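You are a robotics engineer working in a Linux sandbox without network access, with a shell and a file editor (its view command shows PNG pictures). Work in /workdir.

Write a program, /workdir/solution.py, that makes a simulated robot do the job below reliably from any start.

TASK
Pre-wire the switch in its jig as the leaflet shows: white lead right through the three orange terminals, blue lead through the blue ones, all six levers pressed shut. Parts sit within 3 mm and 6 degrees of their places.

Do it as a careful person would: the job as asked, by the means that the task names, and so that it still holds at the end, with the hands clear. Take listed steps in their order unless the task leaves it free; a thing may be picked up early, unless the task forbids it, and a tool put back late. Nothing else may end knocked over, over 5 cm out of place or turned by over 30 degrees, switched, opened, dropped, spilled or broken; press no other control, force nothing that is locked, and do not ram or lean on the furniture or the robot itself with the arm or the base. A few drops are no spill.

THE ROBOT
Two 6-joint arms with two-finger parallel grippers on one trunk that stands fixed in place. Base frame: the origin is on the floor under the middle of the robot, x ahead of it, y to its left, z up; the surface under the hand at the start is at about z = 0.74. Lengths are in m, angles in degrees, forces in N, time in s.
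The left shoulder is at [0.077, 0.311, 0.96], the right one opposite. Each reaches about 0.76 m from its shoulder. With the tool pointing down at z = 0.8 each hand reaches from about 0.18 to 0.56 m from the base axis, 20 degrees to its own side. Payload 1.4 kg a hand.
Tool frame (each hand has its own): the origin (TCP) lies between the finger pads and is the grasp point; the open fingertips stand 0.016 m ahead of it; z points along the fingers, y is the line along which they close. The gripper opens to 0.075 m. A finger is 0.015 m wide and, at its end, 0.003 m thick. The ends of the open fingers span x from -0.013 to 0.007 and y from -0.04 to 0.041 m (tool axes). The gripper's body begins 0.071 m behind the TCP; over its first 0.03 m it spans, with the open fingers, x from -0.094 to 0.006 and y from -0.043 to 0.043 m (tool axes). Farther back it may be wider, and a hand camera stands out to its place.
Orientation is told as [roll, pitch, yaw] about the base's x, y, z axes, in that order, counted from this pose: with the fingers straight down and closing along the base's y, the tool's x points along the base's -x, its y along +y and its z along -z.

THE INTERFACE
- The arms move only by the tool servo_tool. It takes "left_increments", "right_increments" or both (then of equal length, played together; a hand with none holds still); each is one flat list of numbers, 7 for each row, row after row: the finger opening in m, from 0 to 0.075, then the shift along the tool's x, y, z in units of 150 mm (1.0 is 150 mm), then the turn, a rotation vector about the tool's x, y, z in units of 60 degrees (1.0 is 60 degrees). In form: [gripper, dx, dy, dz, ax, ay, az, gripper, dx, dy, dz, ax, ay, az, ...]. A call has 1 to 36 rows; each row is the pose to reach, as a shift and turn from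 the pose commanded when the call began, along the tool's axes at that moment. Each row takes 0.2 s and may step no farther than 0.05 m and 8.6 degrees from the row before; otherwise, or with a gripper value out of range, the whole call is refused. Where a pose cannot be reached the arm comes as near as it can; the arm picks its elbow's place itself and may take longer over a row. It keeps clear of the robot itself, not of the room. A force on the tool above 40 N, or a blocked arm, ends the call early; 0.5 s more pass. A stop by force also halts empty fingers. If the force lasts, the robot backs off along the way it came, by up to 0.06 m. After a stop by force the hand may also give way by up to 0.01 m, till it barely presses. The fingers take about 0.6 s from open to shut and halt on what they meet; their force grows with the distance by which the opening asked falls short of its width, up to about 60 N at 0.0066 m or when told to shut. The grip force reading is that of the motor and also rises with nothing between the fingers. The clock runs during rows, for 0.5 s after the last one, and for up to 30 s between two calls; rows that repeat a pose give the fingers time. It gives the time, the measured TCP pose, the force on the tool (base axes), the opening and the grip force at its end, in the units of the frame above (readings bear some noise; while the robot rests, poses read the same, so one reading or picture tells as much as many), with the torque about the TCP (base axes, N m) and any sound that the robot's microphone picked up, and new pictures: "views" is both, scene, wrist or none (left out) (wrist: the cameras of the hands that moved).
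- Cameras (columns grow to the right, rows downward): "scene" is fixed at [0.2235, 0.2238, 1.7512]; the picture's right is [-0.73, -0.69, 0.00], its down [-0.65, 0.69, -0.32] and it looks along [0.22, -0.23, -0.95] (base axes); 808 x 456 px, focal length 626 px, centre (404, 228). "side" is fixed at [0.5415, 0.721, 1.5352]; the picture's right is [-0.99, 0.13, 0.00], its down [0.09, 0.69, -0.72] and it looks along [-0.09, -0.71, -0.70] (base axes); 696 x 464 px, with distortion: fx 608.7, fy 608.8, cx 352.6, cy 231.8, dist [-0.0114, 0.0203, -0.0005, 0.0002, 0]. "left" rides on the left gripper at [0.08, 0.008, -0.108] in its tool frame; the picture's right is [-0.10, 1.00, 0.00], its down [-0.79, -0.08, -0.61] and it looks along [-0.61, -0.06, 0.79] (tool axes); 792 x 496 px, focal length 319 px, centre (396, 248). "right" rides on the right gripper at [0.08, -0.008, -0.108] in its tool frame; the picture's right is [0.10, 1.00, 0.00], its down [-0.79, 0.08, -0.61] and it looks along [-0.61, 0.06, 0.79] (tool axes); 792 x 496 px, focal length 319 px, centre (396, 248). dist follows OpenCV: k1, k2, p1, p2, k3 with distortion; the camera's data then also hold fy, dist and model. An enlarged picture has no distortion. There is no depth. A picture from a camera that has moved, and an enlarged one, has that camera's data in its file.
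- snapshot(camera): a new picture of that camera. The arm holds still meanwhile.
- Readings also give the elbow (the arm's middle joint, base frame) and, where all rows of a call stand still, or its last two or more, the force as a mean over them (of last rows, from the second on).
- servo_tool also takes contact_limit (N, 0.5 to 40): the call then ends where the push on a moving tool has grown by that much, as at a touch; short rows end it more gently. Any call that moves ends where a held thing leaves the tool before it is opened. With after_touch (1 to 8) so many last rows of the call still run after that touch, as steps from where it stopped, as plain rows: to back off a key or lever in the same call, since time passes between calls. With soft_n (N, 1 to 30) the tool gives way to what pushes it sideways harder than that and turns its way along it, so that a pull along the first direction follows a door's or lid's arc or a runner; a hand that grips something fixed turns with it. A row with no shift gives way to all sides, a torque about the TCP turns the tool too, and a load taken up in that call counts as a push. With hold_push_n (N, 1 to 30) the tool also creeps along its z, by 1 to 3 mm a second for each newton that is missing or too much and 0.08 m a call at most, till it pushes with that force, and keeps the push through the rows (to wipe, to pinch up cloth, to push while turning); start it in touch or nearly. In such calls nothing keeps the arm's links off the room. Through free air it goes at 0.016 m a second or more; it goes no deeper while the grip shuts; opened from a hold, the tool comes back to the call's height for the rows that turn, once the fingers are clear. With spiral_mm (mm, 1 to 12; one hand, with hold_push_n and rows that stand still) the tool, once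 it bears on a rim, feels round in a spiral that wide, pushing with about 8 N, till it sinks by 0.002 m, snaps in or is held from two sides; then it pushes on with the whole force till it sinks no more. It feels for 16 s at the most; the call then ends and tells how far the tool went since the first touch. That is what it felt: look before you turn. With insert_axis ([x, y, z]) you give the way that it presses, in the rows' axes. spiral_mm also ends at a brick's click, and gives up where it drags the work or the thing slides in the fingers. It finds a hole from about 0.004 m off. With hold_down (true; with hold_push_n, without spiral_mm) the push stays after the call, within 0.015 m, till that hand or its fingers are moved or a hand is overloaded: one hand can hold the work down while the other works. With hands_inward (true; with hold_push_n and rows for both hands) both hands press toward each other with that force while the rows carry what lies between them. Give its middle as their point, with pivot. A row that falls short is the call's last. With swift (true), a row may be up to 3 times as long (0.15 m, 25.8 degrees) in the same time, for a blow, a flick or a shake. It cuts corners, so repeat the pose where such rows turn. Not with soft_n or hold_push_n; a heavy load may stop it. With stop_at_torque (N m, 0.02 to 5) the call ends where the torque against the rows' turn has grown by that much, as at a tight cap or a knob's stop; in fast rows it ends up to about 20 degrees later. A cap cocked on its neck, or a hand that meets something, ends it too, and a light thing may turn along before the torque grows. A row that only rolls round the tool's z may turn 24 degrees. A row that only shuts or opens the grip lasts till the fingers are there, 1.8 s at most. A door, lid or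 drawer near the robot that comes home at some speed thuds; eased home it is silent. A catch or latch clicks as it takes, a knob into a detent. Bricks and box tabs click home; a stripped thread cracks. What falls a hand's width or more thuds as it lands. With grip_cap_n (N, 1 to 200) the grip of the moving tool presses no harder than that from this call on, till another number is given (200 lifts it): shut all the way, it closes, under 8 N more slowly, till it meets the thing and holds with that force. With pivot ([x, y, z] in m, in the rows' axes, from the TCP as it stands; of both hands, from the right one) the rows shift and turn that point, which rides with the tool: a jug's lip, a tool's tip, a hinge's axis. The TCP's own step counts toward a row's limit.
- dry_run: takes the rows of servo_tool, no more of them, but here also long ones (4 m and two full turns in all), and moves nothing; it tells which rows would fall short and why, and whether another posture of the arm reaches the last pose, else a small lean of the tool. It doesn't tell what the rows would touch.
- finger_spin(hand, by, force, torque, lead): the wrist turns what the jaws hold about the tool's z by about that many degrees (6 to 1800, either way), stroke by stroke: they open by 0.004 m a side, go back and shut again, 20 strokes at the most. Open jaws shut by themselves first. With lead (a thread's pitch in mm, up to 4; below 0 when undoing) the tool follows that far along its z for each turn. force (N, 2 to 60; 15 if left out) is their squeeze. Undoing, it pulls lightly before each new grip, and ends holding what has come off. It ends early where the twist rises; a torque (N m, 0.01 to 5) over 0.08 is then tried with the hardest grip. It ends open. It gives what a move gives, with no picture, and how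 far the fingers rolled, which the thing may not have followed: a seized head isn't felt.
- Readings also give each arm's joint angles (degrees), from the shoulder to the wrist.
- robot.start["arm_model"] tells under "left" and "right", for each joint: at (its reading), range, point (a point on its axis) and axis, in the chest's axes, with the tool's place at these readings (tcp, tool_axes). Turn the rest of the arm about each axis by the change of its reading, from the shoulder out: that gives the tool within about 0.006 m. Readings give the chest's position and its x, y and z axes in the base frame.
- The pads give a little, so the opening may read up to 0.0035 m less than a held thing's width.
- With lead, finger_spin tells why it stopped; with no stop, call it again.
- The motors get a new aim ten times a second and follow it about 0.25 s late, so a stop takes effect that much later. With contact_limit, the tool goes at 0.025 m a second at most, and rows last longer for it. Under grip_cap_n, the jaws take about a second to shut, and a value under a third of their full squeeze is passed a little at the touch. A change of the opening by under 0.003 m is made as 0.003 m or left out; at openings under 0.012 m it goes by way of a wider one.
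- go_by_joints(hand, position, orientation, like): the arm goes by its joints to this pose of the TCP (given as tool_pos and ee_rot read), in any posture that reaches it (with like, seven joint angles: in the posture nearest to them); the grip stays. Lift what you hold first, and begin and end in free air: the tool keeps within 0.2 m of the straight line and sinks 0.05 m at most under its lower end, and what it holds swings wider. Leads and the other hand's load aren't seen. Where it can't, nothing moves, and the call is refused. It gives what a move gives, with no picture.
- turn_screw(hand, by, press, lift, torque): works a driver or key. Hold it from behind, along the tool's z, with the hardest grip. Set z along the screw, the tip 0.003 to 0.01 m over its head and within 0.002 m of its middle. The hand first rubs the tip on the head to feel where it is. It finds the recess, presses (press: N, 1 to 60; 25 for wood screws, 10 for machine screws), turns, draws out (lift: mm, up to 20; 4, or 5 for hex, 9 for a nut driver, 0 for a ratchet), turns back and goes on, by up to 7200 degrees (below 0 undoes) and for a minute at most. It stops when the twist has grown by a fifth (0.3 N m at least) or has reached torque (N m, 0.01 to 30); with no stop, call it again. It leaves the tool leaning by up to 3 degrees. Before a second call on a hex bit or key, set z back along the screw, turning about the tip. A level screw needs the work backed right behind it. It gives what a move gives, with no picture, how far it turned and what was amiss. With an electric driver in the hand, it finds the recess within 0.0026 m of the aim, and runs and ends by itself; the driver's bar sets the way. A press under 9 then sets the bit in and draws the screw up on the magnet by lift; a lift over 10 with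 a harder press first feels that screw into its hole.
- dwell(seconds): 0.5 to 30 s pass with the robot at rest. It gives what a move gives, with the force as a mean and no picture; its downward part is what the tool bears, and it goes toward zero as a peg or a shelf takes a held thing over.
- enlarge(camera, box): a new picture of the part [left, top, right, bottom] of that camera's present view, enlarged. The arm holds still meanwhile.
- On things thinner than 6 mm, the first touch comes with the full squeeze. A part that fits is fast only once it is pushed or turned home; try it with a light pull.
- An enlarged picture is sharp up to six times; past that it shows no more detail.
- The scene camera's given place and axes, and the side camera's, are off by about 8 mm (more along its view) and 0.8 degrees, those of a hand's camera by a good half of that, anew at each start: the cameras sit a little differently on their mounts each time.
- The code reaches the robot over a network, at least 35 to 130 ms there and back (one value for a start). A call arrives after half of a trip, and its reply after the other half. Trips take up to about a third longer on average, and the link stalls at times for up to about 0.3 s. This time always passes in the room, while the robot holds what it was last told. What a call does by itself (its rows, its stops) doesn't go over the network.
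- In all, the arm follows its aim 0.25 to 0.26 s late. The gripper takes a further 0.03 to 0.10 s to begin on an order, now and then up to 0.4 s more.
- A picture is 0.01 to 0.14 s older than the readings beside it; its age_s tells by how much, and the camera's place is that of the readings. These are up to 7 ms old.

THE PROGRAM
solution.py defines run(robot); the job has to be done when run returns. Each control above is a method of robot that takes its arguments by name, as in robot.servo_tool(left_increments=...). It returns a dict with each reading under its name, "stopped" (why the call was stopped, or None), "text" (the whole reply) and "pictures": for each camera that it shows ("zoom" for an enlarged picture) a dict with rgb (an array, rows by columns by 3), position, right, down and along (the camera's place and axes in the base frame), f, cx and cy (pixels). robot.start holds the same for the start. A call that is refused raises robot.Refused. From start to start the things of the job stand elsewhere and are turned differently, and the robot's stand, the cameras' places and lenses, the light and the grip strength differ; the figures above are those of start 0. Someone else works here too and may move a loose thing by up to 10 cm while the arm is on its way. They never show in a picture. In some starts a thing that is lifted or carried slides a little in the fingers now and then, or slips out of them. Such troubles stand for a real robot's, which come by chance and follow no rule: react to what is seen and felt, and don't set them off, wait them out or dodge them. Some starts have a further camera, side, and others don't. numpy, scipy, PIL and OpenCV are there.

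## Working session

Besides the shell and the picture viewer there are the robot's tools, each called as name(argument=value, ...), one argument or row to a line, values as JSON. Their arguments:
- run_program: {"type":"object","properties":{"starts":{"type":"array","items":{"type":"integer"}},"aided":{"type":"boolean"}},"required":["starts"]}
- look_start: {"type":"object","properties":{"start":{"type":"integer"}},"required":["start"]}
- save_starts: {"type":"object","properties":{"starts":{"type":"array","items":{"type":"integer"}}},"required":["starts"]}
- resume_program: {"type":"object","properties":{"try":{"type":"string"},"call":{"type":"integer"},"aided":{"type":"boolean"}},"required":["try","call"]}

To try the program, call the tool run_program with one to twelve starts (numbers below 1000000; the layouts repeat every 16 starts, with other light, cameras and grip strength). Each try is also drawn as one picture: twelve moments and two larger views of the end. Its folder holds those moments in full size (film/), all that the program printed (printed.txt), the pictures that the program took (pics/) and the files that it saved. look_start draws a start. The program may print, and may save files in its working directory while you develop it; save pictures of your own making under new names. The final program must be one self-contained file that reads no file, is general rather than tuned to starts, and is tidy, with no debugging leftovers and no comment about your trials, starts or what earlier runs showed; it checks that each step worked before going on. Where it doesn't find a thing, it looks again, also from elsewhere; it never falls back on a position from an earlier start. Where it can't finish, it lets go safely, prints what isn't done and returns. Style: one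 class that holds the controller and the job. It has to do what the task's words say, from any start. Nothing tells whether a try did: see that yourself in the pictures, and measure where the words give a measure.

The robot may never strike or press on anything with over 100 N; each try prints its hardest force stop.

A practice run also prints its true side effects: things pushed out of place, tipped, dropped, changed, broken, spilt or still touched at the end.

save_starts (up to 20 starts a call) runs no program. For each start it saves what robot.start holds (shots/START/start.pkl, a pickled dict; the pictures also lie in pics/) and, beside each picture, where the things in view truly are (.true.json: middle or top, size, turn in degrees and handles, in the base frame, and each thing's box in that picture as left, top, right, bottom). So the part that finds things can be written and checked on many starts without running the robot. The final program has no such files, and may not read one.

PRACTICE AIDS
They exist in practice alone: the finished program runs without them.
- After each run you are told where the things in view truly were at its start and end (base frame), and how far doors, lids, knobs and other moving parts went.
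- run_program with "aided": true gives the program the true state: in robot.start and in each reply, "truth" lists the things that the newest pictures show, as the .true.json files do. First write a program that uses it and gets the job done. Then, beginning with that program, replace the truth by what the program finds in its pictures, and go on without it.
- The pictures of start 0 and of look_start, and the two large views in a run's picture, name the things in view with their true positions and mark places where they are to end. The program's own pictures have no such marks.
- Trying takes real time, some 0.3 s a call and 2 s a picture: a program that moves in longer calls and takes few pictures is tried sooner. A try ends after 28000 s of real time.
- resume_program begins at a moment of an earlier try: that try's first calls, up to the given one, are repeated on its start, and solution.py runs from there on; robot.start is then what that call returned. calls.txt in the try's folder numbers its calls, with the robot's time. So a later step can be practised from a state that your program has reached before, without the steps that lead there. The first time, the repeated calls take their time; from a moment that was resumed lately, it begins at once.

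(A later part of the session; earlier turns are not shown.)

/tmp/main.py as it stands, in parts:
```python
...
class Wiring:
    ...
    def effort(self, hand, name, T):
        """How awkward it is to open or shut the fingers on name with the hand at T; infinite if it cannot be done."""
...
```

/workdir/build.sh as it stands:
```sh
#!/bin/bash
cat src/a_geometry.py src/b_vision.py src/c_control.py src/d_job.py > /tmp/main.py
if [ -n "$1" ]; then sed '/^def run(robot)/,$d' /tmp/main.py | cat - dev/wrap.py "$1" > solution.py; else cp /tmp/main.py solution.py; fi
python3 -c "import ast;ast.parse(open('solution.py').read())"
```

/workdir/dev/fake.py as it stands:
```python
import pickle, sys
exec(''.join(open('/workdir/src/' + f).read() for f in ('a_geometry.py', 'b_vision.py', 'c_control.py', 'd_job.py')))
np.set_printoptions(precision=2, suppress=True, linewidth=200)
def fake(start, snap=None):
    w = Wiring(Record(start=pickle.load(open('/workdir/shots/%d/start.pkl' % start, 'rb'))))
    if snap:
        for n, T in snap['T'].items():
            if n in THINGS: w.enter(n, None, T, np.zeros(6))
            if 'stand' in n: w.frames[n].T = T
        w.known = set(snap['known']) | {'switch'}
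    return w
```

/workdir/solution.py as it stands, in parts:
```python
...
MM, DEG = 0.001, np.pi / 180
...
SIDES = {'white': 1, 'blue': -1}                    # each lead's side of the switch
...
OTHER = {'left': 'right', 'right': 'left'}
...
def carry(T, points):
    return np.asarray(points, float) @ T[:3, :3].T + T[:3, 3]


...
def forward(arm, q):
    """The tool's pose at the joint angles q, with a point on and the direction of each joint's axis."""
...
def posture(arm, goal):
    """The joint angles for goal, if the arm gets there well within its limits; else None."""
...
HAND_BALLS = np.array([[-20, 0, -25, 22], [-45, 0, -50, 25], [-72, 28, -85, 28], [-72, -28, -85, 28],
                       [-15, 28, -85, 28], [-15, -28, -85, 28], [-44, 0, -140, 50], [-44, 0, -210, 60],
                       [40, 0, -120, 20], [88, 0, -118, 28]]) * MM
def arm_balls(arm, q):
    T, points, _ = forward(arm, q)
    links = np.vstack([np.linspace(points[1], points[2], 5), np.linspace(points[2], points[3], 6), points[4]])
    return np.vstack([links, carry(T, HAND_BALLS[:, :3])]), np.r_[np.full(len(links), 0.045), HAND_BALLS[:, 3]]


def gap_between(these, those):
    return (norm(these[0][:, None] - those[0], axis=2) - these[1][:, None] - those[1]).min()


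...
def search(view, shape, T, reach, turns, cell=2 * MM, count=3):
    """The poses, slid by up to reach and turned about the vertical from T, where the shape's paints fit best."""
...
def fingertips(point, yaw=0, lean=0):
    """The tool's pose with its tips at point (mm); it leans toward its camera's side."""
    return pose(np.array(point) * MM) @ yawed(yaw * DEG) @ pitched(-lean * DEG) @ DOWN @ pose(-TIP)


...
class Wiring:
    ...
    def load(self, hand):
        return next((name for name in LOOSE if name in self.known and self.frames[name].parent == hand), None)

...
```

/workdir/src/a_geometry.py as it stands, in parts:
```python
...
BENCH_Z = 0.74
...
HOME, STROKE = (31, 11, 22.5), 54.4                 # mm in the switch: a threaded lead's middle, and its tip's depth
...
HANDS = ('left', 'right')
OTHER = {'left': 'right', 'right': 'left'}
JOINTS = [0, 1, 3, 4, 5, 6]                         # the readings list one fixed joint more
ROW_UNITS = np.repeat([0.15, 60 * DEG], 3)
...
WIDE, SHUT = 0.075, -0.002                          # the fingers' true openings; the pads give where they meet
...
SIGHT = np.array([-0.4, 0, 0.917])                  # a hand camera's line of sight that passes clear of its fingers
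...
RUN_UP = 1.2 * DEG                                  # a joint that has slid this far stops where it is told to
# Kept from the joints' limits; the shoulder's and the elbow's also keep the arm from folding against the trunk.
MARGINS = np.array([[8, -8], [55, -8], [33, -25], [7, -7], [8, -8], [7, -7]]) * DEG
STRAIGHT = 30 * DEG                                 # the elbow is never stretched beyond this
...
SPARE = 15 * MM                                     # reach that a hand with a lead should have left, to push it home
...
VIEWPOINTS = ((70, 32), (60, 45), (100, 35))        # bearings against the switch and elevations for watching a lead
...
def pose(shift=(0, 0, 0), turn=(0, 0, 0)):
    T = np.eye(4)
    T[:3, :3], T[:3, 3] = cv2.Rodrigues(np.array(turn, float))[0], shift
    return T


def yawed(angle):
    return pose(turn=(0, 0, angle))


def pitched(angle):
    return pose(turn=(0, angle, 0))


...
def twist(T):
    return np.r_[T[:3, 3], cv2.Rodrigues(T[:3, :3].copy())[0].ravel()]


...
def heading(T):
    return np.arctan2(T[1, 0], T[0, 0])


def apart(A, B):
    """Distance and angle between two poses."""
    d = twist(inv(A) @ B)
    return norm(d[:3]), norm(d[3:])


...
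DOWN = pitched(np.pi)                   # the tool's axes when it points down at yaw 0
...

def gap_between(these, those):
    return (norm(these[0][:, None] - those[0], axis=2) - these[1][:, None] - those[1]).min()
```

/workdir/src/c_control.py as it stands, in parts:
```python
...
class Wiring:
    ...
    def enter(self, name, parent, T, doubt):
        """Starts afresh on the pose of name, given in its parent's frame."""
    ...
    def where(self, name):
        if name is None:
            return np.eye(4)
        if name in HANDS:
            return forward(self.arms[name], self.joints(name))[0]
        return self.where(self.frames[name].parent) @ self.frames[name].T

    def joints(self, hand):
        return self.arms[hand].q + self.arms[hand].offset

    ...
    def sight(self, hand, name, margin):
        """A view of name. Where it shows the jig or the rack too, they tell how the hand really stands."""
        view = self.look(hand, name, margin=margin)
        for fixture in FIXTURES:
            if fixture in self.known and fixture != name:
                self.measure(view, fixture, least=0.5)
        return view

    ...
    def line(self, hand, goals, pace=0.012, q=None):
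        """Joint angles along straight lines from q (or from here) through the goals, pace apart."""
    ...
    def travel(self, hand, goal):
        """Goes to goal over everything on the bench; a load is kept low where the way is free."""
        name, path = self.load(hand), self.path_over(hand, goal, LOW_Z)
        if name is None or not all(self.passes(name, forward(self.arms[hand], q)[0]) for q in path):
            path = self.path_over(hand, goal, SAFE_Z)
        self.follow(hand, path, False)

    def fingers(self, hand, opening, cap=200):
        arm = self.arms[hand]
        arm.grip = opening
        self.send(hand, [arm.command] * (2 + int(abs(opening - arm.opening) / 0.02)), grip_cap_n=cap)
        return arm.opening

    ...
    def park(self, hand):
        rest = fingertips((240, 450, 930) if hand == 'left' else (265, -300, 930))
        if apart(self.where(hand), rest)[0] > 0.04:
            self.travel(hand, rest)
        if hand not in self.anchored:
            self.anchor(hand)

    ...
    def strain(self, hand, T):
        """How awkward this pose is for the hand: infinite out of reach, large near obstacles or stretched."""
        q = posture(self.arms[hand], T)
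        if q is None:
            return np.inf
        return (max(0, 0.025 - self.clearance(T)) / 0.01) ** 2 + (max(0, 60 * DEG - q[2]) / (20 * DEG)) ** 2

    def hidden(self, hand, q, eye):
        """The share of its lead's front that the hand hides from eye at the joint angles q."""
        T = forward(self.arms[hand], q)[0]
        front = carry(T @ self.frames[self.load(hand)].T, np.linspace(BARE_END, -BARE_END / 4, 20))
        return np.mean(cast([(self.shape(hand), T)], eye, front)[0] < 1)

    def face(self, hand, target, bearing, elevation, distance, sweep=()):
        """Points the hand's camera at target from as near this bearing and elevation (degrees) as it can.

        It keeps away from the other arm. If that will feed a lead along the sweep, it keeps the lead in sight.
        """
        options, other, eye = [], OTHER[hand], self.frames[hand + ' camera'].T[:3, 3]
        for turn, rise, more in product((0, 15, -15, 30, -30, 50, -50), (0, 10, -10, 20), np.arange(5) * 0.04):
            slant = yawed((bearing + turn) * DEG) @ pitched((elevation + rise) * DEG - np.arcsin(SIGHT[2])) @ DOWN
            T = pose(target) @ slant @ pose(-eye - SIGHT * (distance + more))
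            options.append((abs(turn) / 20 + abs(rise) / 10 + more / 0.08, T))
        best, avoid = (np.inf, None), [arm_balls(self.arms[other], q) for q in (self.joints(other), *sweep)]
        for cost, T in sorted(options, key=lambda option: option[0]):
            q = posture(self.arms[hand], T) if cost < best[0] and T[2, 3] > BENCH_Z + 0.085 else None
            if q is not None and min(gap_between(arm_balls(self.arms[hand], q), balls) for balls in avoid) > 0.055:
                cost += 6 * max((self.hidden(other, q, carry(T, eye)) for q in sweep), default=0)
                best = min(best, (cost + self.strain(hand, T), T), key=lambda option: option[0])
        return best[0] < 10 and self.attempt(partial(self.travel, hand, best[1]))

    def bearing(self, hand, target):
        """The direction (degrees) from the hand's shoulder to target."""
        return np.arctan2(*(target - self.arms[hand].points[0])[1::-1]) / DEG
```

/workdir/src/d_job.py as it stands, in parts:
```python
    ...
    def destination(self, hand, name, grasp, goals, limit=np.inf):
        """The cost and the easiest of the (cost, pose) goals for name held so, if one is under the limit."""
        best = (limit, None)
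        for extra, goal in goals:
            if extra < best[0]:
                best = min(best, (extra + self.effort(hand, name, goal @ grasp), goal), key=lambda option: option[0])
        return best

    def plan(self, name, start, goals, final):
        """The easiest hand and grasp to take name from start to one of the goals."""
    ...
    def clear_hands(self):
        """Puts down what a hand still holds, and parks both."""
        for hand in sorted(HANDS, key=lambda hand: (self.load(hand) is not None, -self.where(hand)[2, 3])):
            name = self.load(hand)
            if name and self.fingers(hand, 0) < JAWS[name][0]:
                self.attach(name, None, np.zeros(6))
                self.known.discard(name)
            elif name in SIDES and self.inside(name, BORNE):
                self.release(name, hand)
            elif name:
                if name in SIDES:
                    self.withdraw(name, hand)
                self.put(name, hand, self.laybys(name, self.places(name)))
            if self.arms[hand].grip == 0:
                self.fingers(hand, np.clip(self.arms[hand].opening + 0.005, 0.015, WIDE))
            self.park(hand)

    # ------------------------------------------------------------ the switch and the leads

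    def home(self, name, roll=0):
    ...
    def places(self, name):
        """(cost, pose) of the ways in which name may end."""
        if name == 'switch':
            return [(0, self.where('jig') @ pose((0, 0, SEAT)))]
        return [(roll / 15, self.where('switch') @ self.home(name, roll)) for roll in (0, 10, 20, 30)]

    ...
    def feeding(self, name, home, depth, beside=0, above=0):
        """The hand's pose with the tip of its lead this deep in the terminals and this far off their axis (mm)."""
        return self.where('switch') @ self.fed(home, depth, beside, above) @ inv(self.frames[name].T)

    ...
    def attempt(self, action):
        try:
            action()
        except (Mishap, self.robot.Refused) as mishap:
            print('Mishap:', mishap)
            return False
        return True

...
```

View /workdir/runs/071_start521/film.png

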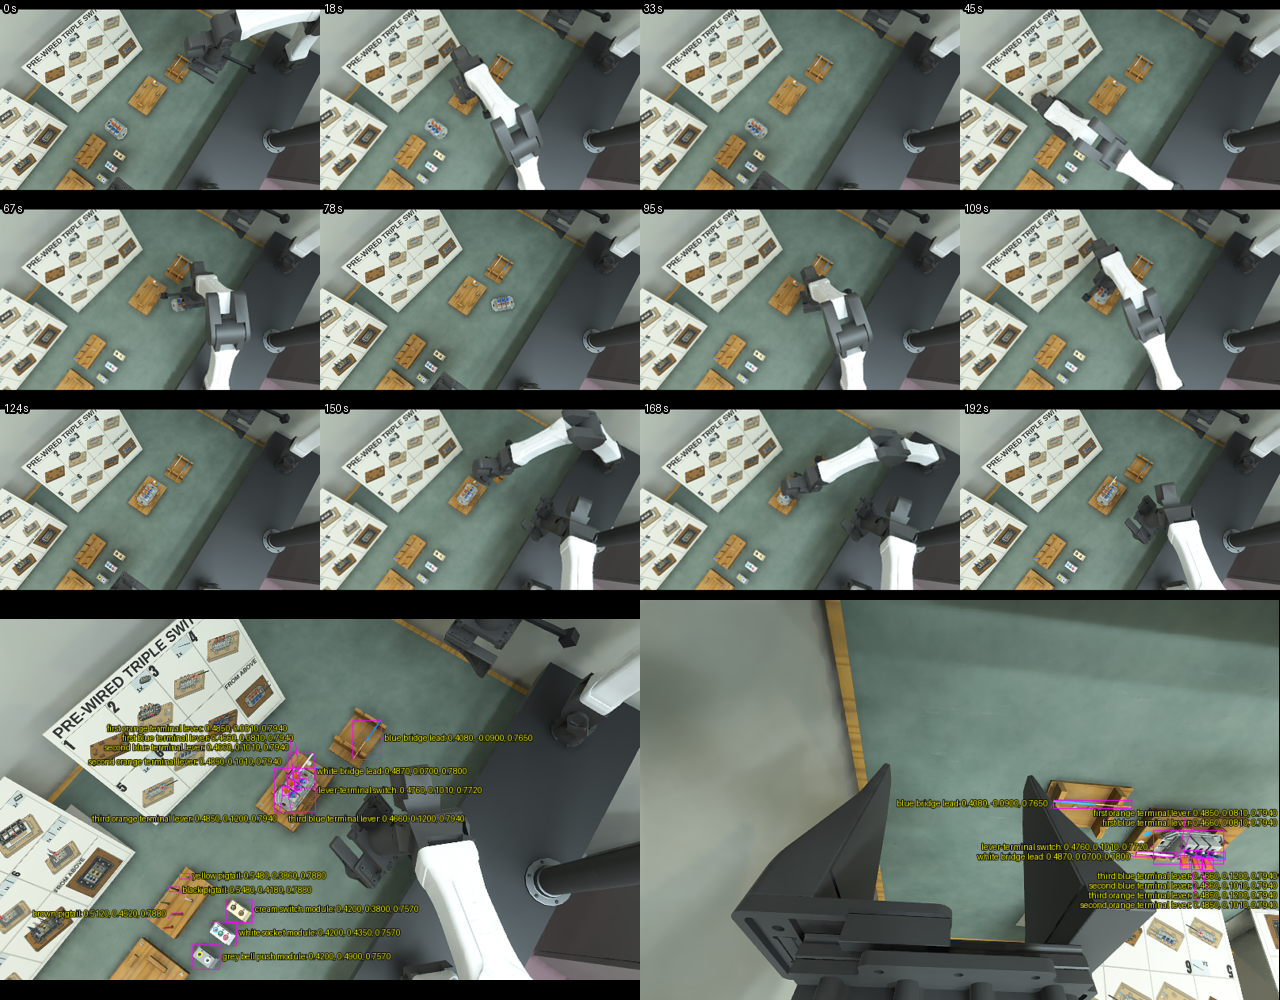

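```bash
cd /workdir && ./build.sh && cat > dev/gaps.py <<'E'
import pickle, numpy as np, types, glob, re, sys
sys.path.insert(0,'/workdir')
from solution import *
np.set_printoptions(precision=3, suppress=True, linewidth=200)
st=pickle.load(open(sorted(glob.glob('shots/*/start.pkl'))[0],'rb'))
w=Wiring(types.SimpleNamespace(start=st))
REST={'left':posture(w.arms['left'],fingertips((240,450,930))),'right':posture(w.arms['right'],fingertips((265,-300,930)))}
for run in sys.argv[1:]:
    try: log=pickle.load(open(run+'/views.pkl','rb'))
    except Exception: continue
    # the last view after each release
    for i,e in enumerate(log):
        b=e['before']
        if e['name'] in SIDES and b['parent'][e['name']]=='switch' and e['camera']!='scene camera':
            h=e['camera'].split()[0]; o=OTHER[h]
            if np.abs(b['q'][o]-REST[o]).max()<0.3: continue
            gs=[gap_between(arm_balls(w.arms[h],q),arm_balls(w.arms[o],b['q'][o])) for q in np.linspace(b['q'][h],REST[h],13)]
            print(run[5:],e['name'],h,(b['q'][h]/DEG).round(),(np.array(gs)*1000).round()[:9])
E
python3 dev/gaps.py runs/071_* runs/070_* runs/069_* runs/064_*
```

```text
071_start312 white left [ 36. -28. 148.  15.  99.  13.] [ 63.  61.  66.  77.  94. 115. 138. 164. 190.]
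071_start312 blue left [ 41. -33. 150.  19. 102.  17.] [ 46.  37.  32.  35.  47.  64.  86. 110. 136.]
071_start344 white left [ 38. -27. 147.  15. 100.  15.] [ 58.  55.  59.  70.  88. 109. 133. 159. 186.]
071_start344 blue left [ 43. -32. 150.  18. 104.  18.] [ 42.  33.  27.  30.  41.  59.  82. 107. 134.]
071_start520 white left [ 36. -26. 148.  13.  98.  13.] [ 60.  59.  65.  78.  96. 117. 141. 167. 192.]
071_start520 blue left [ 68. -18. 136.  36. 126.  56.] [ 54.  42.  24.   6.   4.  18.  44.  76. 110.]
071_start521 white left [ 79. -18. 133.  46. 130.  69.] [ 65.  44.  26.  -1. -13.  -2.  25.  60.  93.]
071_start537 white left [ -0. -21. 145.  19.  56. -40.] [ 59.  69.  82.  96. 112. 127. 143. 159. 177.]
071_start537 blue left [ 51. -30. 133.  42. 105.  26.] [ 45.  33.  23.  18.  25.  41.  64.  91. 121.]
071_start552 white left [ 37. -30. 148.  18.  99.  14.] [ 70.  67.  70.  80.  96. 116. 139. 163. 189.]
071_start552 blue left [ -2. -10. 137.  19.  54. -41.] [ 59.  71.  86. 101. 117. 134. 151. 168. 184.]
070_start312 white left [ 37. -28. 147.  16.  99.  13.] [ 60.  57.  61.  72.  88. 109. 133. 158. 184.]
070_start312 blue left [ -2.  17.  96.  53.  55. -67.] [ 63.  81.  96. 112. 129. 145. 161. 178. 194.]
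070_start312 blue left [ -2.  17.  96.  53.  55. -67.] [ 63.  81.  96. 112. 129. 145. 161. 178. 194.]
070_start518 white left [ 55.  -5. 111.  43. 109.  27.] [ 56.  62.  67.  73.  92. 121. 154. 190. 226.]
070_start518 blue left [ 58.  -8. 113.  44. 111.  31.] [ 73.  77.  87.  89. 101. 124. 154. 188. 224.]
070_start521 white left [ -0.  -6. 113.  50.  61. -54.] [ 66.  81.  94. 107. 122. 135. 149. 164. 179.]
070_start521 blue left [ 55. -35. 130.  51. 108.  30.] [ 77.  62.  55.  44.  42.  51.  68.  91. 119.]
070_start533 white left [ 60. -10. 115.  48. 109.  34.] [ 90.  90.  96. 106. 114. 134. 161. 194. 229.]
070_start533 blue left [ 60.  -6. 116.  42. 109.  33.] [ 66.  70.  79.  80.  96. 123. 155. 191. 229.]
070_start537 white left [  3.  18.  75.  76.  66. -74.] [ 77.  94. 107. 117. 129. 142. 155. 169. 183.]
070_start537 blue left [ 51. -30. 133.  41. 105.  27.] [ 47.  34.  25.  19.  25.  41.  63.  90. 120.]
070_start552 white left [ 38. -30. 148.  18.  99.  14.] [ 72.  68.  72.  82.  97. 117. 140. 165. 191.]
070_start552 blue left [ -3.  25.  80.  66.  56. -78.] [ 81.  96. 110. 124. 138. 153. 168. 182. 197.]
069_start312 white left [ 36. -29. 148.  16.  98.  13.] [ 53.  47.  46.  54.  67.  86. 108. 133. 158.]
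069_start312 blue left [ 69. -19. 135.  39. 126.  57.] [ 59.  45.  33.  13.   6.  17.  41.  71. 105.]
069_start520 white left [ -7.  -7. 133.  25.  51. -46.] [ 88. 100. 112. 125. 139. 154. 169. 184. 199.]
069_start520 blue left [ 68. -18. 137.  36. 126.  56.] [ 56.  45.  25.   7.   5.  20.  46.  77. 111.]
069_start521 white left [ 49. -32. 129.  48. 104.  24.] [ 78.  67.  60.  53.  55.  66.  84. 107. 134.]
069_start521 blue left [ 54. -35. 130.  50. 106.  29.] [ 75.  61.  54.  45.  44.  53.  70.  93. 121.]
069_start536 white left [ 38. -30. 148.  17. 100.  14.] [ 50.  43.  39.  44.  55.  73.  95. 119. 145.]
069_start536 blue left [ -2. -10. 138.  19.  54. -41.] [ 64.  76.  90. 106. 122. 138. 155. 172. 188.]
069_start537 white left [ 46. -27. 132.  39. 102.  22.] [ 44.  36.  28.  27.  37.  54.  77. 104. 133.]
069_start537 blue left [ 51. -30. 134.  41. 105.  26.] [ 45.  33.  21.  17.  24.  41.  64.  91. 121.]
064_start520 white left [ 40. -38. 150.  23. 101.  16.] [ 77.  70.  64.  64.  71.  83. 101. 122. 146.]
064_start520 blue left [ 46. -43. 151.  28. 105.  20.] [ 78.  70.  62.  61.  66.  77.  95. 116. 141.]
064_start521 white left [ 49. -32. 129.  48. 104.  24.] [ 73.  58.  51.  41.  39.  47.  63.  86. 112.]
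064_start521 blue left [ 54. -35. 130.  51. 107.  30.] [ 71.  57.  49.  38.  36.  45.  62.  86. 114.]
```

```bash
cd /workdir && python3 - <<'E'
import pickle, numpy as np, types, glob, re
from solution import *
np.set_printoptions(precision=3, suppress=True, linewidth=200)
st=pickle.load(open(sorted(glob.glob('shots/*/start.pkl'))[0],'rb'))
w=Wiring(types.SimpleNamespace(start=st))
arm=w.arms['left']
qs=[('bad',[43.93,-39.71,141.74,48.28,112.07,19.47]),('bad',[47.61,-39.47,142.47,48.81,114.21,23.45]),('bad',[33.88,-36.9,142.81,40.99,106.1,10.9]),('bad',[34,-37,145,35,103,12])]
for f in sorted(glob.glob('runs/0[4-7]*/dbg.txt')):
    for l in open(f,errors='ignore'):
        m=re.search(r'FACE left True \S+ \S+ \[([^\]]*)\]',l)
        if m:
            q=list(map(float,m.group(1).split()))
            if q[1]<-15: qs.append((f[5:17],q))
for tag,q in qs:
    T,p,a=forward(arm,np.array(q)*DEG)
    c=carry(T,HAND_BALLS[:,:3]); r=HAND_BALLS[:,3]
    d0=norm(c-arm.points[0],axis=1)-r; d1=norm(c-p[1],axis=1)-r
    print(tag,np.round(q),'tcp',T[:3,3],'d0 %.3f (%d) d1 %.3f (%d)'%(d0.min(),d0.argmin(),d1.min(),d1.argmin()),'minx %.3f'%(c[:,0]-r).min(), 'axis %.3f'%(np.hypot(c[:,0],c[:,1])-r).min(), 'shoulder axis %.3f'%(norm((c-arm.points[0])[:,:2],axis=1)-r).min())
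E
grep -a "REPLY" runs/0*/dbg.txt | grep -a "body" | cut -c1-250
```

```text
bad [ 44. -40. 142.  48. 112.  19.] tcp [0.226 0.208 0.947] d0 0.070 (9) d1 0.029 (9) minx 0.061 axis 0.185 shoulder axis 0.038
bad [ 48. -39. 142.  49. 114.  23.] tcp [0.219 0.203 0.943] d0 0.069 (9) d1 0.030 (9) minx 0.054 axis 0.177 shoulder axis 0.042
bad [ 34. -37. 143.  41. 106.  11.] tcp [0.252 0.217 0.941] d0 0.072 (9) d1 0.033 (9) minx 0.088 axis 0.211 shoulder axis 0.047
bad [ 34 -37 145  35 103  12] tcp [0.26  0.2   0.936] d0 0.075 (9) d1 0.041 (9) minx 0.094 axis 0.213 shoulder axis 0.060
064_start520 [ 40. -38. 150.  24. 103.  14.] tcp [0.263 0.166 0.931] d0 0.083 (9) d1 0.059 (9) minx 0.093 axis 0.199 shoulder axis 0.070
064_start520 [ 46. -43. 151.  29. 108.  20.] tcp [0.239 0.166 0.931] d0 0.071 (9) d1 0.048 (9) minx 0.069 axis 0.185 shoulder axis 0.055
064_start521 [ 50. -32. 129.  52. 106.  25.] tcp [0.223 0.15  0.991] d0 0.130 (9) d1 0.089 (9) minx 0.064 axis 0.172 shoulder axis 0.078
064_start521 [ 55. -35. 130.  55. 109.  30.] tcp [0.203 0.152 0.991] d0 0.128 (9) d1 0.086 (9) minx 0.045 axis 0.162 shoulder axis 0.073
069_start312 [ 37. -28. 148.  17. 102.  12.] tcp [0.294 0.158 0.921] d0 0.109 (9) d1 0.088 (9) minx 0.124 axis 0.209 shoulder axis 0.101
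069_start312 [ 38. -28. 147.  17. 103.  14.] tcp [0.292 0.155 0.922] d0 0.110 (9) d1 0.089 (9) minx 0.122 axis 0.206 shoulder axis 0.101
069_start312 [ 37. -29. 148.  17. 101.  12.] tcp [0.291 0.159 0.922] d0 0.105 (9) d1 0.085 (9) minx 0.121 axis 0.210 shoulder axis 0.097
069_start312 [ 69. -19. 135.  40. 129.  57.] tcp [0.218 0.093 0.937] d0 0.171 (9) d1 0.148 (9) minx 0.044 axis 0.088 shoulder axis 0.139
069_start520 [ 68. -18. 137.  36. 128.  55.] tcp [0.222 0.092 0.927] d0 0.169 (9) d1 0.147 (9) minx 0.048 axis 0.091 shoulder axis 0.140
069_start521 [ 50. -32. 129.  52. 106.  25.] tcp [0.223 0.151 0.99 ] d0 0.130 (9) d1 0.088 (9) minx 0.064 axis 0.173 shoulder axis 0.077
069_start521 [ 54. -35. 130.  55. 108.  29.] tcp [0.204 0.152 0.989] d0 0.125 (9) d1 0.084 (9) minx 0.046 axis 0.163 shoulder axis 0.072
069_start536 [ 38. -30. 148.  18. 102.  13.] tcp [0.285 0.156 0.921] d0 0.103 (9) d1 0.083 (9) minx 0.116 axis 0.204 shoulder axis 0.095
069_start537 [ 46. -27. 132.  42. 104.  22.] tcp [0.247 0.139 0.964] d0 0.128 (9) d1 0.090 (9) minx 0.088 axis 0.180 shoulder axis 0.098
069_start537 [ 51. -30. 134.  45. 107.  27.] tcp [0.226 0.139 0.964] d0 0.122 (9) d1 0.084 (9) minx 0.067 axis 0.165 shoulder axis 0.090
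070_start312 [ 37. -28. 148.  17. 102.  12.] tcp [0.294 0.157 0.922] d0 0.109 (9) d1 0.088 (9) minx 0.124 axis 0.209 shoulder axis 0.101
070_start521 [ 56. -36. 130.  55. 109.  31.] tcp [0.202 0.152 0.989] d0 0.125 (9) d1 0.084 (9) minx 0.042 axis 0.160 shoulder axis 0.072
070_start537 [ 52. -30. 134.  46. 107.  27.] tcp [0.225 0.138 0.965] d0 0.121 (9) d1 0.084 (9) minx 0.066 axis 0.163 shoulder axis 0.090
070_start552 [ 38. -30. 148.  19. 102.  13.] tcp [0.285 0.157 0.925] d0 0.103 (9) d1 0.082 (9) minx 0.116 axis 0.205 shoulder axis 0.095
071_start312 [ 36. -28. 148.  16. 101.  12.] tcp [0.295 0.158 0.922] d0 0.109 (9) d1 0.089 (9) minx 0.125 axis 0.211 shoulder axis 0.101
071_start312 [ 41. -33. 149.  21. 105.  16.] tcp [0.27  0.156 0.923] d0 0.094 (9) d1 0.073 (9) minx 0.101 axis 0.194 shoulder axis 0.085
071_start344 [ 38. -27. 147.  16. 103.  14.] tcp [0.293 0.151 0.921] d0 0.112 (9) d1 0.092 (9) minx 0.123 axis 0.205 shoulder axis 0.104
071_start344 [ 43. -32. 150.  19. 106.  17.] tcp [0.269 0.149 0.92 ] d0 0.098 (9) d1 0.078 (9) minx 0.099 axis 0.188 shoulder axis 0.087
071_start520 [ 36. -26. 148.  14. 101.  11.] tcp [0.297 0.156 0.916] d0 0.110 (9) d1 0.092 (9) minx 0.128 axis 0.213 shoulder axis 0.104
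071_start520 [ 69. -18. 136.  37. 128.  55.] tcp [0.222 0.091 0.932] d0 0.171 (9) d1 0.149 (9) minx 0.048 axis 0.090 shoulder axis 0.141
071_start521 [ 80. -18. 133.  50. 132.  69.] tcp [0.18  0.088 0.942] d0 0.177 (9) d1 0.153 (9) minx 0.007 axis 0.060 shoulder axis 0.140
071_start537 [  1. -21. 145.  22.  58. -40.] tcp [0.317 0.233 0.905] d0 0.142 (9) d1 0.126 (9) minx 0.182 axis 0.337 shoulder axis 0.124
071_start537 [ 51. -30. 134.  46. 107.  27.] tcp [0.226 0.14  0.965] d0 0.121 (9) d1 0.083 (9) minx 0.067 axis 0.165 shoulder axis 0.089
071_start552 [ 37. -30. 148.  19. 102.  12.] tcp [0.287 0.159 0.926] d0 0.103 (9) d1 0.081 (9) minx 0.118 axis 0.208 shoulder axis 0.094
runs/053_start402/dbg.txt: 131.6 REPLY ["left hand out of reach, approached as far as the arm can: row 10 (row 10: the arm would meet the robot's body; short by 0.006 m and 0.0 degrees)"]
runs/070_start521/dbg.txt: 105.0 REPLY ["left hand out of reach, approached as far as the arm can: row 11 (row 11: the arm would meet the robot's body; short by 0.008 m and 2.0 degrees)"]
runs/070_start537/dbg.txt:  90.5 REPLY ["left hand out of reach, approached as far as the arm can: row 11 (row 11: the arm would meet the robot's body; short by 0.008 m and 2.0 degrees)"]
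runs/070_start552/dbg.txt: 259.8 REPLY ["left hand out of reach, approached as far as the arm can: row 11 (row 11: the arm would meet the robot's body; short by 0.008 m and 2.0 degrees)"]
```

```bash
cd /workdir && python3 - <<'E'
p='src/a_geometry.py'; s=open(p).read()
s=s.replace("# Kept from the joints' limits; the shoulder's and the elbow's also keep the arm from folding against the trunk.\nMARGINS = np.array([[8, -8], [55, -8], [33, -25], [7, -7], [8, -8], [7, -7]]) * DEG",
"MARGINS = np.array([[8, -8], [8, -8], [33, -25], [7, -7], [8, -8], [7, -7]]) * DEG      # kept from the joints' limits")
s=s.replace("JOINTS = [0, 1, 3, 4, 5, 6] ", "PARKED = {'left': (240, 450, 930), 'right': (265, -300, 930)}       # fingertips (mm), out of the scene camera's way\nJOINTS = [0, 1, 3, 4, 5, 6] ")
s=s.replace('''def gap_between(these, those):
    return (norm(these[0][:, None] - those[0], axis=2) - these[1][:, None] - those[1]).min()
''','''def keeps_off(arm, way, obstacles):
    """Whether the arm stands well clear of these sets of balls at the way's start, and passes them on the way."""
    for k, q in enumerate(way):
        centres, radii = arm_balls(arm, q)
        gap = min((norm(centres[:, None] - C, axis=2) - radii[:, None] - R).min() for C, R in obstacles)
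        if gap < (0.025 if k else 0.055):
            return False
    return True
''')
open(p,'w').write(s)
p='src/c_control.py'; s=open(p).read()
s=s.replace('''        rest = fingertips((240, 450, 930) if hand == 'left' else (265, -300, 930))
        if apart(self.where(hand), rest)[0] > 0.04:
            self.travel(hand, rest)
''','''        if apart(self.where(hand), fingertips(PARKED[hand]))[0] > 0.04:
            self.travel(hand, fingertips(PARKED[hand]))
''')
old=s[s.index('    def face(self'):s.index('    def bearing(self')]
new='''    def face(self, hand, target, bearing, elevation, distance, sweep=()):
        """Points the hand's camera at target from as near this bearing and elevation (degrees) as it can.

        It keeps away from the bench, from its own shoulder and, also on its way back, from the other arm.
        If that will feed a lead along the sweep, it keeps the lead in sight.
        """
        arm, other, eye, options = self.arms[hand], OTHER[hand], self.frames[hand + ' camera'].T[:3, 3], []
        for turn, rise, more in product((0, 15, -15, 30, -30, 50, -50), (0, 10, -10, 20), np.arange(5) * 0.04):
            slant = yawed((bearing + turn) * DEG) @ pitched((elevation + rise) * DEG - np.arcsin(SIGHT[2])) @ DOWN
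            T = pose(target) @ slant @ pose(-eye - SIGHT * (distance + more))
            if T[2, 3] > BENCH_Z + 0.085 and norm(carry(T, eye) - arm.points[1]) > 0.105:
                options.append((abs(turn) / 20 + abs(rise) / 10 + more / 0.08, T))
        avoid = [arm_balls(self.arms[other], q) for q in (self.joints(other), *sweep)]
        best, rest = (np.inf, None), posture(arm, fingertips(PARKED[hand]))
        for cost, T in sorted(options, key=lambda option: option[0]):
            q = posture(arm, T) if cost < best[0] else None
            if q is not None and keeps_off(arm, np.linspace(q, rest, 9), avoid):
                cost += 6 * max((self.hidden(other, step, carry(T, eye)) for step in sweep), default=0)
                best = min(best, (cost + self.strain(hand, T), T), key=lambda option: option[0])
        return best[0] < 10 and self.attempt(partial(self.travel, hand, best[1]))

'''
s=s.replace(old,new)
open(p,'w').write(s)
p='src/d_job.py'; s=open(p).read()
s=s.replace('"""Puts down what a hand still holds, and parks both."""','"""Puts down what a hand still holds, and parks both; one that is hemmed in waits for the other."""')
s=s.replace('''                self.fingers(hand, np.clip(self.arms[hand].opening + 0.005, 0.015, WIDE))
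            self.park(hand)
''','''                self.fingers(hand, np.clip(self.arms[hand].opening + 0.005, 0.015, WIDE))
            self.attempt(partial(self.park, hand))
        for hand in HANDS:
            self.park(hand)
''')
open(p,'w').write(s)
E
grep -n "gap_between" src/* dev/*.py | head; ./build.sh; awk 'length>120' solution.py; grep -n "PARKED =" solution.py
```

```text
dev/gaps.py:17:            gs=[gap_between(arm_balls(w.arms[h],q),arm_balls(w.arms[o],b['q'][o])) for q in np.linspace(b['q'][h],REST[h],13)]
dev/x7.py:11:                if w.strain(hand, T) > 1.5 or gap_between_hands(T, w.where(OTHER[hand])) < .1: continue
40:PARKED = {'left': (240, 450, 930), 'right': (265, -300, 930)}       # fingertips (mm), out of the scene camera's way
```

```bash
cd /workdir && cat dev/leanplan.py; for d in runs/0[5-7]*; do [ -f $d/views.pkl ] && echo -n "$(basename $d):$(( ${d##*start} % 16 )) "; done
```

```text
exec(open('/workdir/dev/fake.py').read())
import glob
for run in sys.argv[1:]:
    L = pickle.load(open(run + '/views.pkl', 'rb')); n = int(run.split('start')[1])
    for name in SIDES:
        first = next((e for e in L if e['name'] == name and e['camera'] == 'right camera' and e['before']['parent']['switch'] == 'jig'), None)
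        if first is None: continue
        snap = first['before']; w = fake(0, snap); w.levers = snap['levers']
        p = w.plan(name, w.where(name), w.places(name), True)
        goal = w.destination(p.hand, name, p.grasp, w.places(name))[1]
        home = inv(w.where('switch')) @ goal
        qs = [posture(w.arms[p.hand], w.where('switch') @ w.fed(home, d) @ p.grasp) for d in (54.4, 62)]
        print(run[5:], 'layout', n % 16, name, p.hand, 'cost %.2f' % p.cost, 'hold', carry(p.grasp, TIP)[0].round(3), 'lean %.0f' % (np.arcsin(p.grasp[0, 2]) / DEG), 'roll %.0f' % (twist(home)[3] / DEG), 'q3', [None if q is None else round(q[2] / DEG) for q in qs])
051_start408:8 052_start402:2 053_start402:2 053_start408:8 053_start5:5 054_start303:15 054_start308:4 054_start310:6 054_start402:2 054_start408:8 054_start424:8 055_start331:11 055_start332:12 055_start333:13 055_start334:14 055_start335:15 055_start344:8 056_start331:11 056_start333:13 056_start335:15 056_start344:8 057_start333:13 057_start344:8 057_start408:8 058_start333:13 058_start344:8 058_start346:10 058_start347:11 058_start348:12 058_start350:14 058_start351:15 058_start352:0 060_start518:6 062_start333:13 062_start344:8 062_start402:2 062_start518:6 064_start520:8 064_start521:9 069_start312:8 069_start520:8 069_start521:9 069_start536:8 069_start537:9 070_start312:8 070_start518:6 070_start521:9 070_start533:5 070_start537:9 070_start552:8 071_start312:8 071_start344:8 071_start520:8 071_start521:9 071_start537:9 071_start552:8 
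```

```bash
cd /workdir && cat dev/fake.py; for d in runs/0[0-4]*; do [ -f $d/views.pkl ] && echo -n "$(basename $d):$(( ${d##*start} % 16 )) "; done
```

```text
import pickle, sys
exec(''.join(open('/workdir/src/' + f).read() for f in ('a_geometry.py', 'b_vision.py', 'c_control.py', 'd_job.py')))
np.set_printoptions(precision=2, suppress=True, linewidth=200)
def fake(start, snap=None):
    w = Wiring(Record(start=pickle.load(open('/workdir/shots/%d/start.pkl' % start, 'rb'))))
    if snap:
        for n, T in snap['T'].items():
            if n in THINGS: w.enter(n, None, T, np.zeros(6))
            if 'stand' in n: w.frames[n].T = T
        w.known = set(snap['known']) | {'switch'}
    return w
007_start12:12 008_start12:12 009_start12:12 010_start12:12 010_start3:3 011_start12:12 011_start3:3 012_start5:5 013_start0:0 013_start12:12 014_start0:0 014_start12:12 015_start0:0 016_start0:0 018_start0:0 019_start0:0 019_start3:3 020_start0:0 021_start0:0 022_start0:0 022_start3:3 023_start0:0 023_start5:5 024_start3:3 025_start3:3 025_start5:5 026_start3:3 026_start5:5 027_start0:0 027_start1:1 027_start2:2 028_start10:10 028_start11:11 028_start12:12 028_start13:13 028_start14:14 028_start15:15 028_start19:3 028_start4:4 028_start6:6 028_start7:7 028_start8:8 028_start9:9 030_start10:10 030_start101:5 030_start102:6 030_start103:7 030_start104:8 030_start14:14 030_start19:3 030_start6:6 031_start103:7 031_start11:11 032_start105:9 032_start106:10 032_start107:11 032_start108:12 032_start109:13 036_start105:9 036_start106:10 036_start107:11 036_start109:13 036_start110:14 036_start111:15 037_start105:9 037_start106:10 038_start107:11 038_start109:13 038_start111:15 038_start112:0 038_start113:1 038_start114:2 042_start113:1 042_start114:2 043_start114:2 045_start301:13 045_start302:14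 045_start303:15 045_start304:0 045_start305:1 045_start306:2 045_start307:3 045_start308:4 045_start309:5 045_start310:6 045_start311:7 045_start312:8 046_start309:5 047_start301:13 047_start302:14 047_start309:5 048_start321:1 048_start322:2 048_start323:3 048_start324:4 
```

```bash
cd /workdir && cat > dev/viewplan.py <<'E'
import pickle, sys, time
SRC=sys.argv[1]
exec(''.join(open('/workdir/%s/%s' % (SRC, f)).read() for f in ('a_geometry.py', 'b_vision.py', 'c_control.py', 'd_job.py')))
exec(open('/workdir/dev/fake.py').read().split('\n',2)[2])
for run in sys.argv[2:]:
    L = pickle.load(open(run + '/views.pkl', 'rb')); n = int(run.split('start')[1])
    for name in SIDES:
        first = next((e for e in L if e['name'] == name and e['camera'] == 'right camera' and e['before']['parent']['switch'] == 'jig'), None)
        if first is None: continue
        snap = first['before']; w = fake(0, snap); w.levers = snap['levers']
        p = w.plan(name, w.where(name), w.places(name), True); hand = p.hand
        goal = w.destination(p.hand, name, p.grasp, w.places(name))[1]
        home = inv(w.where('switch')) @ goal
        w.enter(name, hand, inv(p.grasp), np.zeros(6)); w.arms[hand].opening = .003
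        w.arms[hand].q = posture(w.arms[hand], w.feeding(name, home, -30, above=22))
        w.arms['left'].q = posture(w.arms['left'], fingertips((240, 450, 930)))
        mouth, bearing = carry(w.where('switch'), home[:3, 3]), heading(w.where('switch')) / DEG
        sweep = w.line(hand, [w.feeding(name, home, depth) for depth in (-30, STROKE + 20)], 0.03)
        got = []; w.travel = lambda h, T: got.append(T); w.robot.Refused = Mishap
        out = []; t = time.time()
        for point in VIEWPOINTS[:2]:
            if w.face(OTHER[hand], mouth, bearing + point[0], point[1], .3, sweep):
                T = got[-1]; eye = carry(T, w.frames['left camera'].T[:3, 3]); d = mouth - eye
                out.append('b %4.0f e %2.0f d %.2f hid %.2f' % (np.arctan2(d[1], d[0]) / DEG - bearing, np.arcsin(-d[2] / norm(d)) / DEG, norm(d), max(w.hidden(hand, q, eye) for q in sweep)))
            else: out.append('none')
        print('%2d' % (n % 16), '%5s' % name, hand, 'roll %2.0f' % (twist(home)[3] / DEG), ' | '.join(out), 't %.1f' % (time.time() - t))
E
R="runs/045_start304 runs/045_start305 runs/045_start306 runs/045_start307 runs/045_start308 runs/070_start533 runs/070_start518 runs/045_start311 runs/071_start312 runs/071_start537 runs/058_start346 runs/058_start347 runs/058_start348 runs/058_start333 runs/058_start350 runs/058_start351"
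python3 dev/viewplan.py src_v9 $R > /tmp/a.txt & python3 dev/viewplan.py src $R > /tmp/b.txt; wait; paste -d'\n' /tmp/a.txt /tmp/b.txt
```

```text
 0 white right roll 10 b   70 e 32 d 0.42 hid 0.00 | b   60 e 35 d 0.42 hid 0.00 t 0.1
 0 white right roll 10 b   70 e 32 d 0.42 hid 0.00 | b   60 e 35 d 0.42 hid 0.00 t 0.1
 0  blue right roll 10 b   70 e 32 d 0.42 hid 0.00 | b   60 e 35 d 0.42 hid 0.00 t 0.1
 0  blue right roll 10 b   70 e 32 d 0.42 hid 0.00 | b   60 e 35 d 0.42 hid 0.00 t 0.1
 2 white right roll  0 b   70 e 22 d 0.38 hid 0.00 | b   45 e 45 d 0.46 hid 0.00 t 0.1
 2 white right roll  0 b   70 e 22 d 0.38 hid 0.00 | b   45 e 45 d 0.46 hid 0.00 t 0.1
 2  blue right roll  0 b   70 e 32 d 0.46 hid 0.00 | b   45 e 45 d 0.46 hid 0.00 t 0.1
 2  blue right roll  0 b   70 e 32 d 0.46 hid 0.00 | b   45 e 45 d 0.46 hid 0.00 t 0.1
 3 white right roll 20 b   70 e 32 d 0.46 hid 0.00 | b   10 e 35 d 0.38 hid 0.00 t 0.2
 3 white right roll 20 b   70 e 32 d 0.46 hid 0.00 | b   10 e 35 d 0.38 hid 0.00 t 0.2
 3  blue right roll 10 b   70 e 32 d 0.46 hid 0.00 | b   60 e 35 d 0.42 hid 0.00 t 0.2
 3  blue right roll 10 b   70 e 32 d 0.46 hid 0.00 | b   60 e 35 d 0.42 hid 0.00 t 0.1
 4 white right roll 20 b   70 e 32 d 0.46 hid 0.00 | b   10 e 35 d 0.38 hid 0.00 t 0.3
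 4 white right roll 20 b   70 e 32 d 0.46 hid 0.00 | b   10 e 35 d 0.38 hid 0.00 t 0.2
 4  blue right roll 20 b   70 e 32 d 0.46 hid 0.00 | b   10 e 35 d 0.38 hid 0.00 t 0.3
 4  blue right roll 20 b   70 e 32 d 0.46 hid 0.00 | b   10 e 35 d 0.38 hid 0.00 t 0.2
 5 white right roll  0 b   70 e 32 d 0.42 hid 0.00 | b   60 e 45 d 0.46 hid 0.00 t 0.1
 5 white right roll 10 b   70 e 32 d 0.46 hid 0.00 | b   60 e 35 d 0.42 hid 0.00 t 0.1
 5  blue right roll  0 b   70 e 32 d 0.42 hid 0.00 | b   60 e 45 d 0.46 hid 0.00 t 0.1
 5  blue right roll  0 b   70 e 32 d 0.42 hid 0.00 | b   60 e 45 d 0.46 hid 0.00 t 0.1
 6 white right roll 20 b   70 e 32 d 0.46 hid 0.00 | b   10 e 35 d 0.38 hid 0.00 t 0.3
 6 white right roll 20 b   70 e 32 d 0.46 hid 0.00 | b   10 e 35 d 0.38 hid 0.00 t 0.2
 6  blue right roll 10 b   70 e 32 d 0.46 hid 0.00 | b   60 e 35 d 0.42 hid 0.00 t 0.2
 6  blue right roll 10 b   70 e 32 d 0.46 hid 0.00 | b   60 e 35 d 0.42 hid 0.00 t 0.2
 7 white right roll 10 b   70 e 32 d 0.46 hid 0.00 | b   60 e 35 d 0.46 hid 0.00 t 0.1
 7 white right roll 10 b   70 e 32 d 0.46 hid 0.00 | b   60 e 35 d 0.46 hid 0.00 t 0.1
 7  blue right roll 10 b   70 e 32 d 0.46 hid 0.00 | b   60 e 35 d 0.46 hid 0.00 t 0.1
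 7  blue right roll 10 b   70 e 32 d 0.46 hid 0.00 | b   60 e 35 d 0.46 hid 0.00 t 0.1
 8 white right roll 30 b   70 e 22 d 0.42 hid 0.00 | b   30 e 35 d 0.38 hid 0.05 t 0.3
 8 white right roll 30 b   70 e 22 d 0.42 hid 0.00 | b   30 e 45 d 0.42 hid 0.00 t 0.2
 8  blue right roll 30 b   70 e 22 d 0.42 hid 0.00 | b   10 e 35 d 0.38 hid 0.00 t 0.3
 8  blue right roll 30 b   85 e 22 d 0.46 hid 0.00 | b   10 e 35 d 0.38 hid 0.00 t 0.4
 9 white right roll 20 b   70 e 32 d 0.42 hid 0.00 | b   30 e 35 d 0.42 hid 0.10 t 0.3
 9 white right roll 30 b   40 e 22 d 0.42 hid 0.00 | b   10 e 45 d 0.42 hid 0.00 t 0.3
 9  blue right roll 20 b   70 e 32 d 0.42 hid 0.00 | b   30 e 35 d 0.42 hid 0.15 t 0.3
 9  blue right roll 20 b   70 e 32 d 0.42 hid 0.00 | b   30 e 35 d 0.42 hid 0.15 t 0.3
10 white right roll 10 b   70 e 32 d 0.46 hid 0.00 | b   60 e 35 d 0.42 hid 0.00 t 0.1
10 white right roll 10 b   70 e 32 d 0.46 hid 0.00 | b   60 e 35 d 0.42 hid 0.00 t 0.1
10  blue right roll  0 b   70 e 32 d 0.42 hid 0.00 | b   60 e 45 d 0.46 hid 0.00 t 0.1
10  blue right roll 10 b   70 e 32 d 0.46 hid 0.00 | b   60 e 35 d 0.42 hid 0.00 t 0.1
11 white right roll 10 b   70 e 32 d 0.46 hid 0.00 | b   60 e 35 d 0.42 hid 0.00 t 0.1
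11 white right roll 10 b   70 e 32 d 0.46 hid 0.00 | b   60 e 35 d 0.42 hid 0.00 t 0.1
11  blue right roll  0 b   70 e 32 d 0.42 hid 0.00 | b   60 e 45 d 0.46 hid 0.00 t 0.1
11  blue right roll  0 b   70 e 32 d 0.42 hid 0.00 | b   60 e 45 d 0.46 hid 0.00 t 0.1
12 white right roll  0 b   55 e 32 d 0.38 hid 0.00 | b   60 e 45 d 0.46 hid 0.00 t 0.1
12 white right roll  0 b   55 e 32 d 0.38 hid 0.00 | b   60 e 45 d 0.46 hid 0.00 t 0.1
12  blue right roll  0 b   55 e 32 d 0.38 hid 0.00 | b   60 e 45 d 0.46 hid 0.00 t 0.1
12  blue right roll  0 b   55 e 32 d 0.38 hid 0.00 | b   60 e 45 d 0.46 hid 0.00 t 0.1
13 white right roll 10 b   70 e 32 d 0.46 hid 0.00 | b   60 e 35 d 0.46 hid 0.00 t 0.1
13 white right roll 10 b   70 e 32 d 0.46 hid 0.00 | b   60 e 35 d 0.46 hid 0.00 t 0.1
13  blue right roll 10 b   70 e 32 d 0.46 hid 0.00 | b   60 e 35 d 0.46 hid 0.00 t 0.1
13  blue right roll 10 b   70 e 32 d 0.46 hid 0.00 | b   60 e 35 d 0.46 hid 0.00 t 0.1
14 white right roll 10 b   70 e 32 d 0.46 hid 0.00 | b   60 e 35 d 0.42 hid 0.00 t 0.1
14 white right roll 10 b   70 e 32 d 0.46 hid 0.00 | b   60 e 35 d 0.42 hid 0.00 t 0.1
14  blue right roll  0 b   70 e 32 d 0.42 hid 0.00 | b   60 e 45 d 0.46 hid 0.00 t 0.1
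14  blue right roll  0 b   70 e 32 d 0.42 hid 0.00 | b   60 e 45 d 0.46 hid 0.00 t 0.1
15 white right roll 20 b   70 e 32 d 0.46 hid 0.00 | b   10 e 35 d 0.38 hid 0.00 t 0.2
15 white right roll 20 b   70 e 32 d 0.46 hid 0.00 | b   10 e 35 d 0.38 hid 0.00 t 0.2
15  blue right roll 10 b   70 e 32 d 0.46 hid 0.00 | b   60 e 35 d 0.42 hid 0.00 t 0.2
15  blue right roll 10 b   70 e 32 d 0.46 hid 0.00 | b   60 e 35 d 0.42 hid 0.00 t 0.1
```

```bash
cd /workdir && cat > /tmp/costs.py <<'E'
exec(open('/workdir/dev/fake.py').read())
for run in sys.argv[1:]:
    L = pickle.load(open(run + '/views.pkl', 'rb')); n = int(run.split('start')[1])
    for name in SIDES:
        first = next((e for e in L if e['name'] == name and e['camera'] == 'right camera' and e['before']['parent']['switch'] == 'jig'), None)
        if first is None: continue
        snap = first['before']; w = fake(0, snap); w.levers = snap['levers']
        for lean in (0,10):
            g=fingertips((33,0,-5),180,lean)
            out=[]
            for c,goal in w.places(name):
                q=posture(w.arms['right'], goal@g); q2=posture(w.arms['right'], goal@g@pose((-SPARE,0,0)))
                out.append('%.2f (q3 %s/%s)'%(lean/10+c+w.effort('right',name,goal@g), q is not None and round(q[2]/DEG), q2 is not None and round(q2[2]/DEG)))
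            print(run[5:],n%16,name,'lean',lean,out)
E
python3 /tmp/costs.py runs/071_start312 runs/071_start552 runs/071_start537 runs/070_start521 runs/069_start537 runs/070_start518
```

```text
071_start312 8 white lean 0 ['inf (q3 False/False)', 'inf (q3 False/False)', 'inf (q3 False/False)', '5.09 (q3 45/False)']
071_start312 8 white lean 10 ['inf (q3 False/False)', 'inf (q3 False/False)', '5.52 (q3 45/36)', '3.00 (q3 65/60)']
071_start312 8 blue lean 0 ['inf (q3 False/False)', 'inf (q3 False/False)', 'inf (q3 False/False)', '2.30 (q3 57/49)']
071_start312 8 blue lean 10 ['inf (q3 False/False)', 'inf (q3 False/False)', '2.50 (q3 58/52)', '3.00 (q3 74/69)']
071_start552 8 white lean 0 ['inf (q3 False/False)', 'inf (q3 False/False)', 'inf (q3 False/False)', '3.70 (q3 47/37)']
071_start552 8 white lean 10 ['inf (q3 False/False)', 'inf (q3 False/False)', '4.08 (q3 47/39)', '3.00 (q3 67/62)']
071_start552 8 blue lean 0 ['inf (q3 False/False)', 'inf (q3 False/False)', 'inf (q3 False/False)', '2.24 (q3 58/50)']
071_start552 8 blue lean 10 ['inf (q3 False/False)', 'inf (q3 False/False)', '2.46 (q3 59/53)', '3.00 (q3 75/70)']
071_start537 9 white lean 0 ['inf (q3 False/False)', 'inf (q3 False/False)', '2.21 (q3 52/43)', '2.00 (q3 68/62)']
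071_start537 9 white lean 10 ['inf (q3 False/False)', '2.43 (q3 52/45)', '2.33 (q3 70/65)', '3.00 (q3 83/79)']
071_start537 9 blue lean 0 ['inf (q3 False/False)', 'inf (q3 39/False)', '1.45 (q3 60/53)', '2.00 (q3 74/68)']
071_start537 9 blue lean 10 ['inf (q3 38/False)', '1.71 (q3 62/56)', '2.33 (q3 77/72)', '3.00 (q3 88/84)']
070_start521 9 white lean 0 ['inf (q3 False/False)', 'inf (q3 False/False)', '2.19 (q3 52/43)', '2.00 (q3 68/62)']
070_start521 9 white lean 10 ['inf (q3 False/False)', '2.42 (q3 52/45)', '2.33 (q3 70/65)', '3.00 (q3 83/79)']
070_start521 9 blue lean 0 ['inf (q3 False/False)', 'inf (q3 38/False)', '1.46 (q3 60/53)', '2.00 (q3 74/68)']
070_start521 9 blue lean 10 ['inf (q3 37/False)', '1.73 (q3 61/55)', '2.33 (q3 76/72)', '3.00 (q3 88/84)']
069_start537 9 white lean 0 ['inf (q3 False/False)', 'inf (q3 False/False)', '2.22 (q3 52/43)', '2.00 (q3 68/62)']
069_start537 9 white lean 10 ['inf (q3 False/False)', '2.45 (q3 52/44)', '2.33 (q3 70/65)', '3.00 (q3 83/79)']
069_start537 9 blue lean 0 ['inf (q3 False/False)', 'inf (q3 39/False)', '1.45 (q3 60/53)', '2.00 (q3 74/68)']
069_start537 9 blue lean 10 ['inf (q3 37/False)', '1.72 (q3 61/55)', '2.33 (q3 77/72)', '3.00 (q3 88/84)']
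070_start518 6 white lean 0 ['inf (q3 False/False)', 'inf (q3 False/False)', '1.36 (q3 62/57)', '2.00 (q3 78/74)']
070_start518 6 white lean 10 ['inf (q3 False/False)', '2.05 (q3 54/49)', '2.33 (q3 74/71)', '3.00 (q3 89/86)']
070_start518 6 blue lean 0 ['inf (q3 False/False)', '1.24 (q3 53/47)', '1.33 (q3 72/68)', '2.00 (q3 86/82)']
070_start518 6 blue lean 10 ['inf (q3 41/False)', '1.67 (q3 66/63)', '2.33 (q3 83/80)', '3.00 (q3 96/93)']
```

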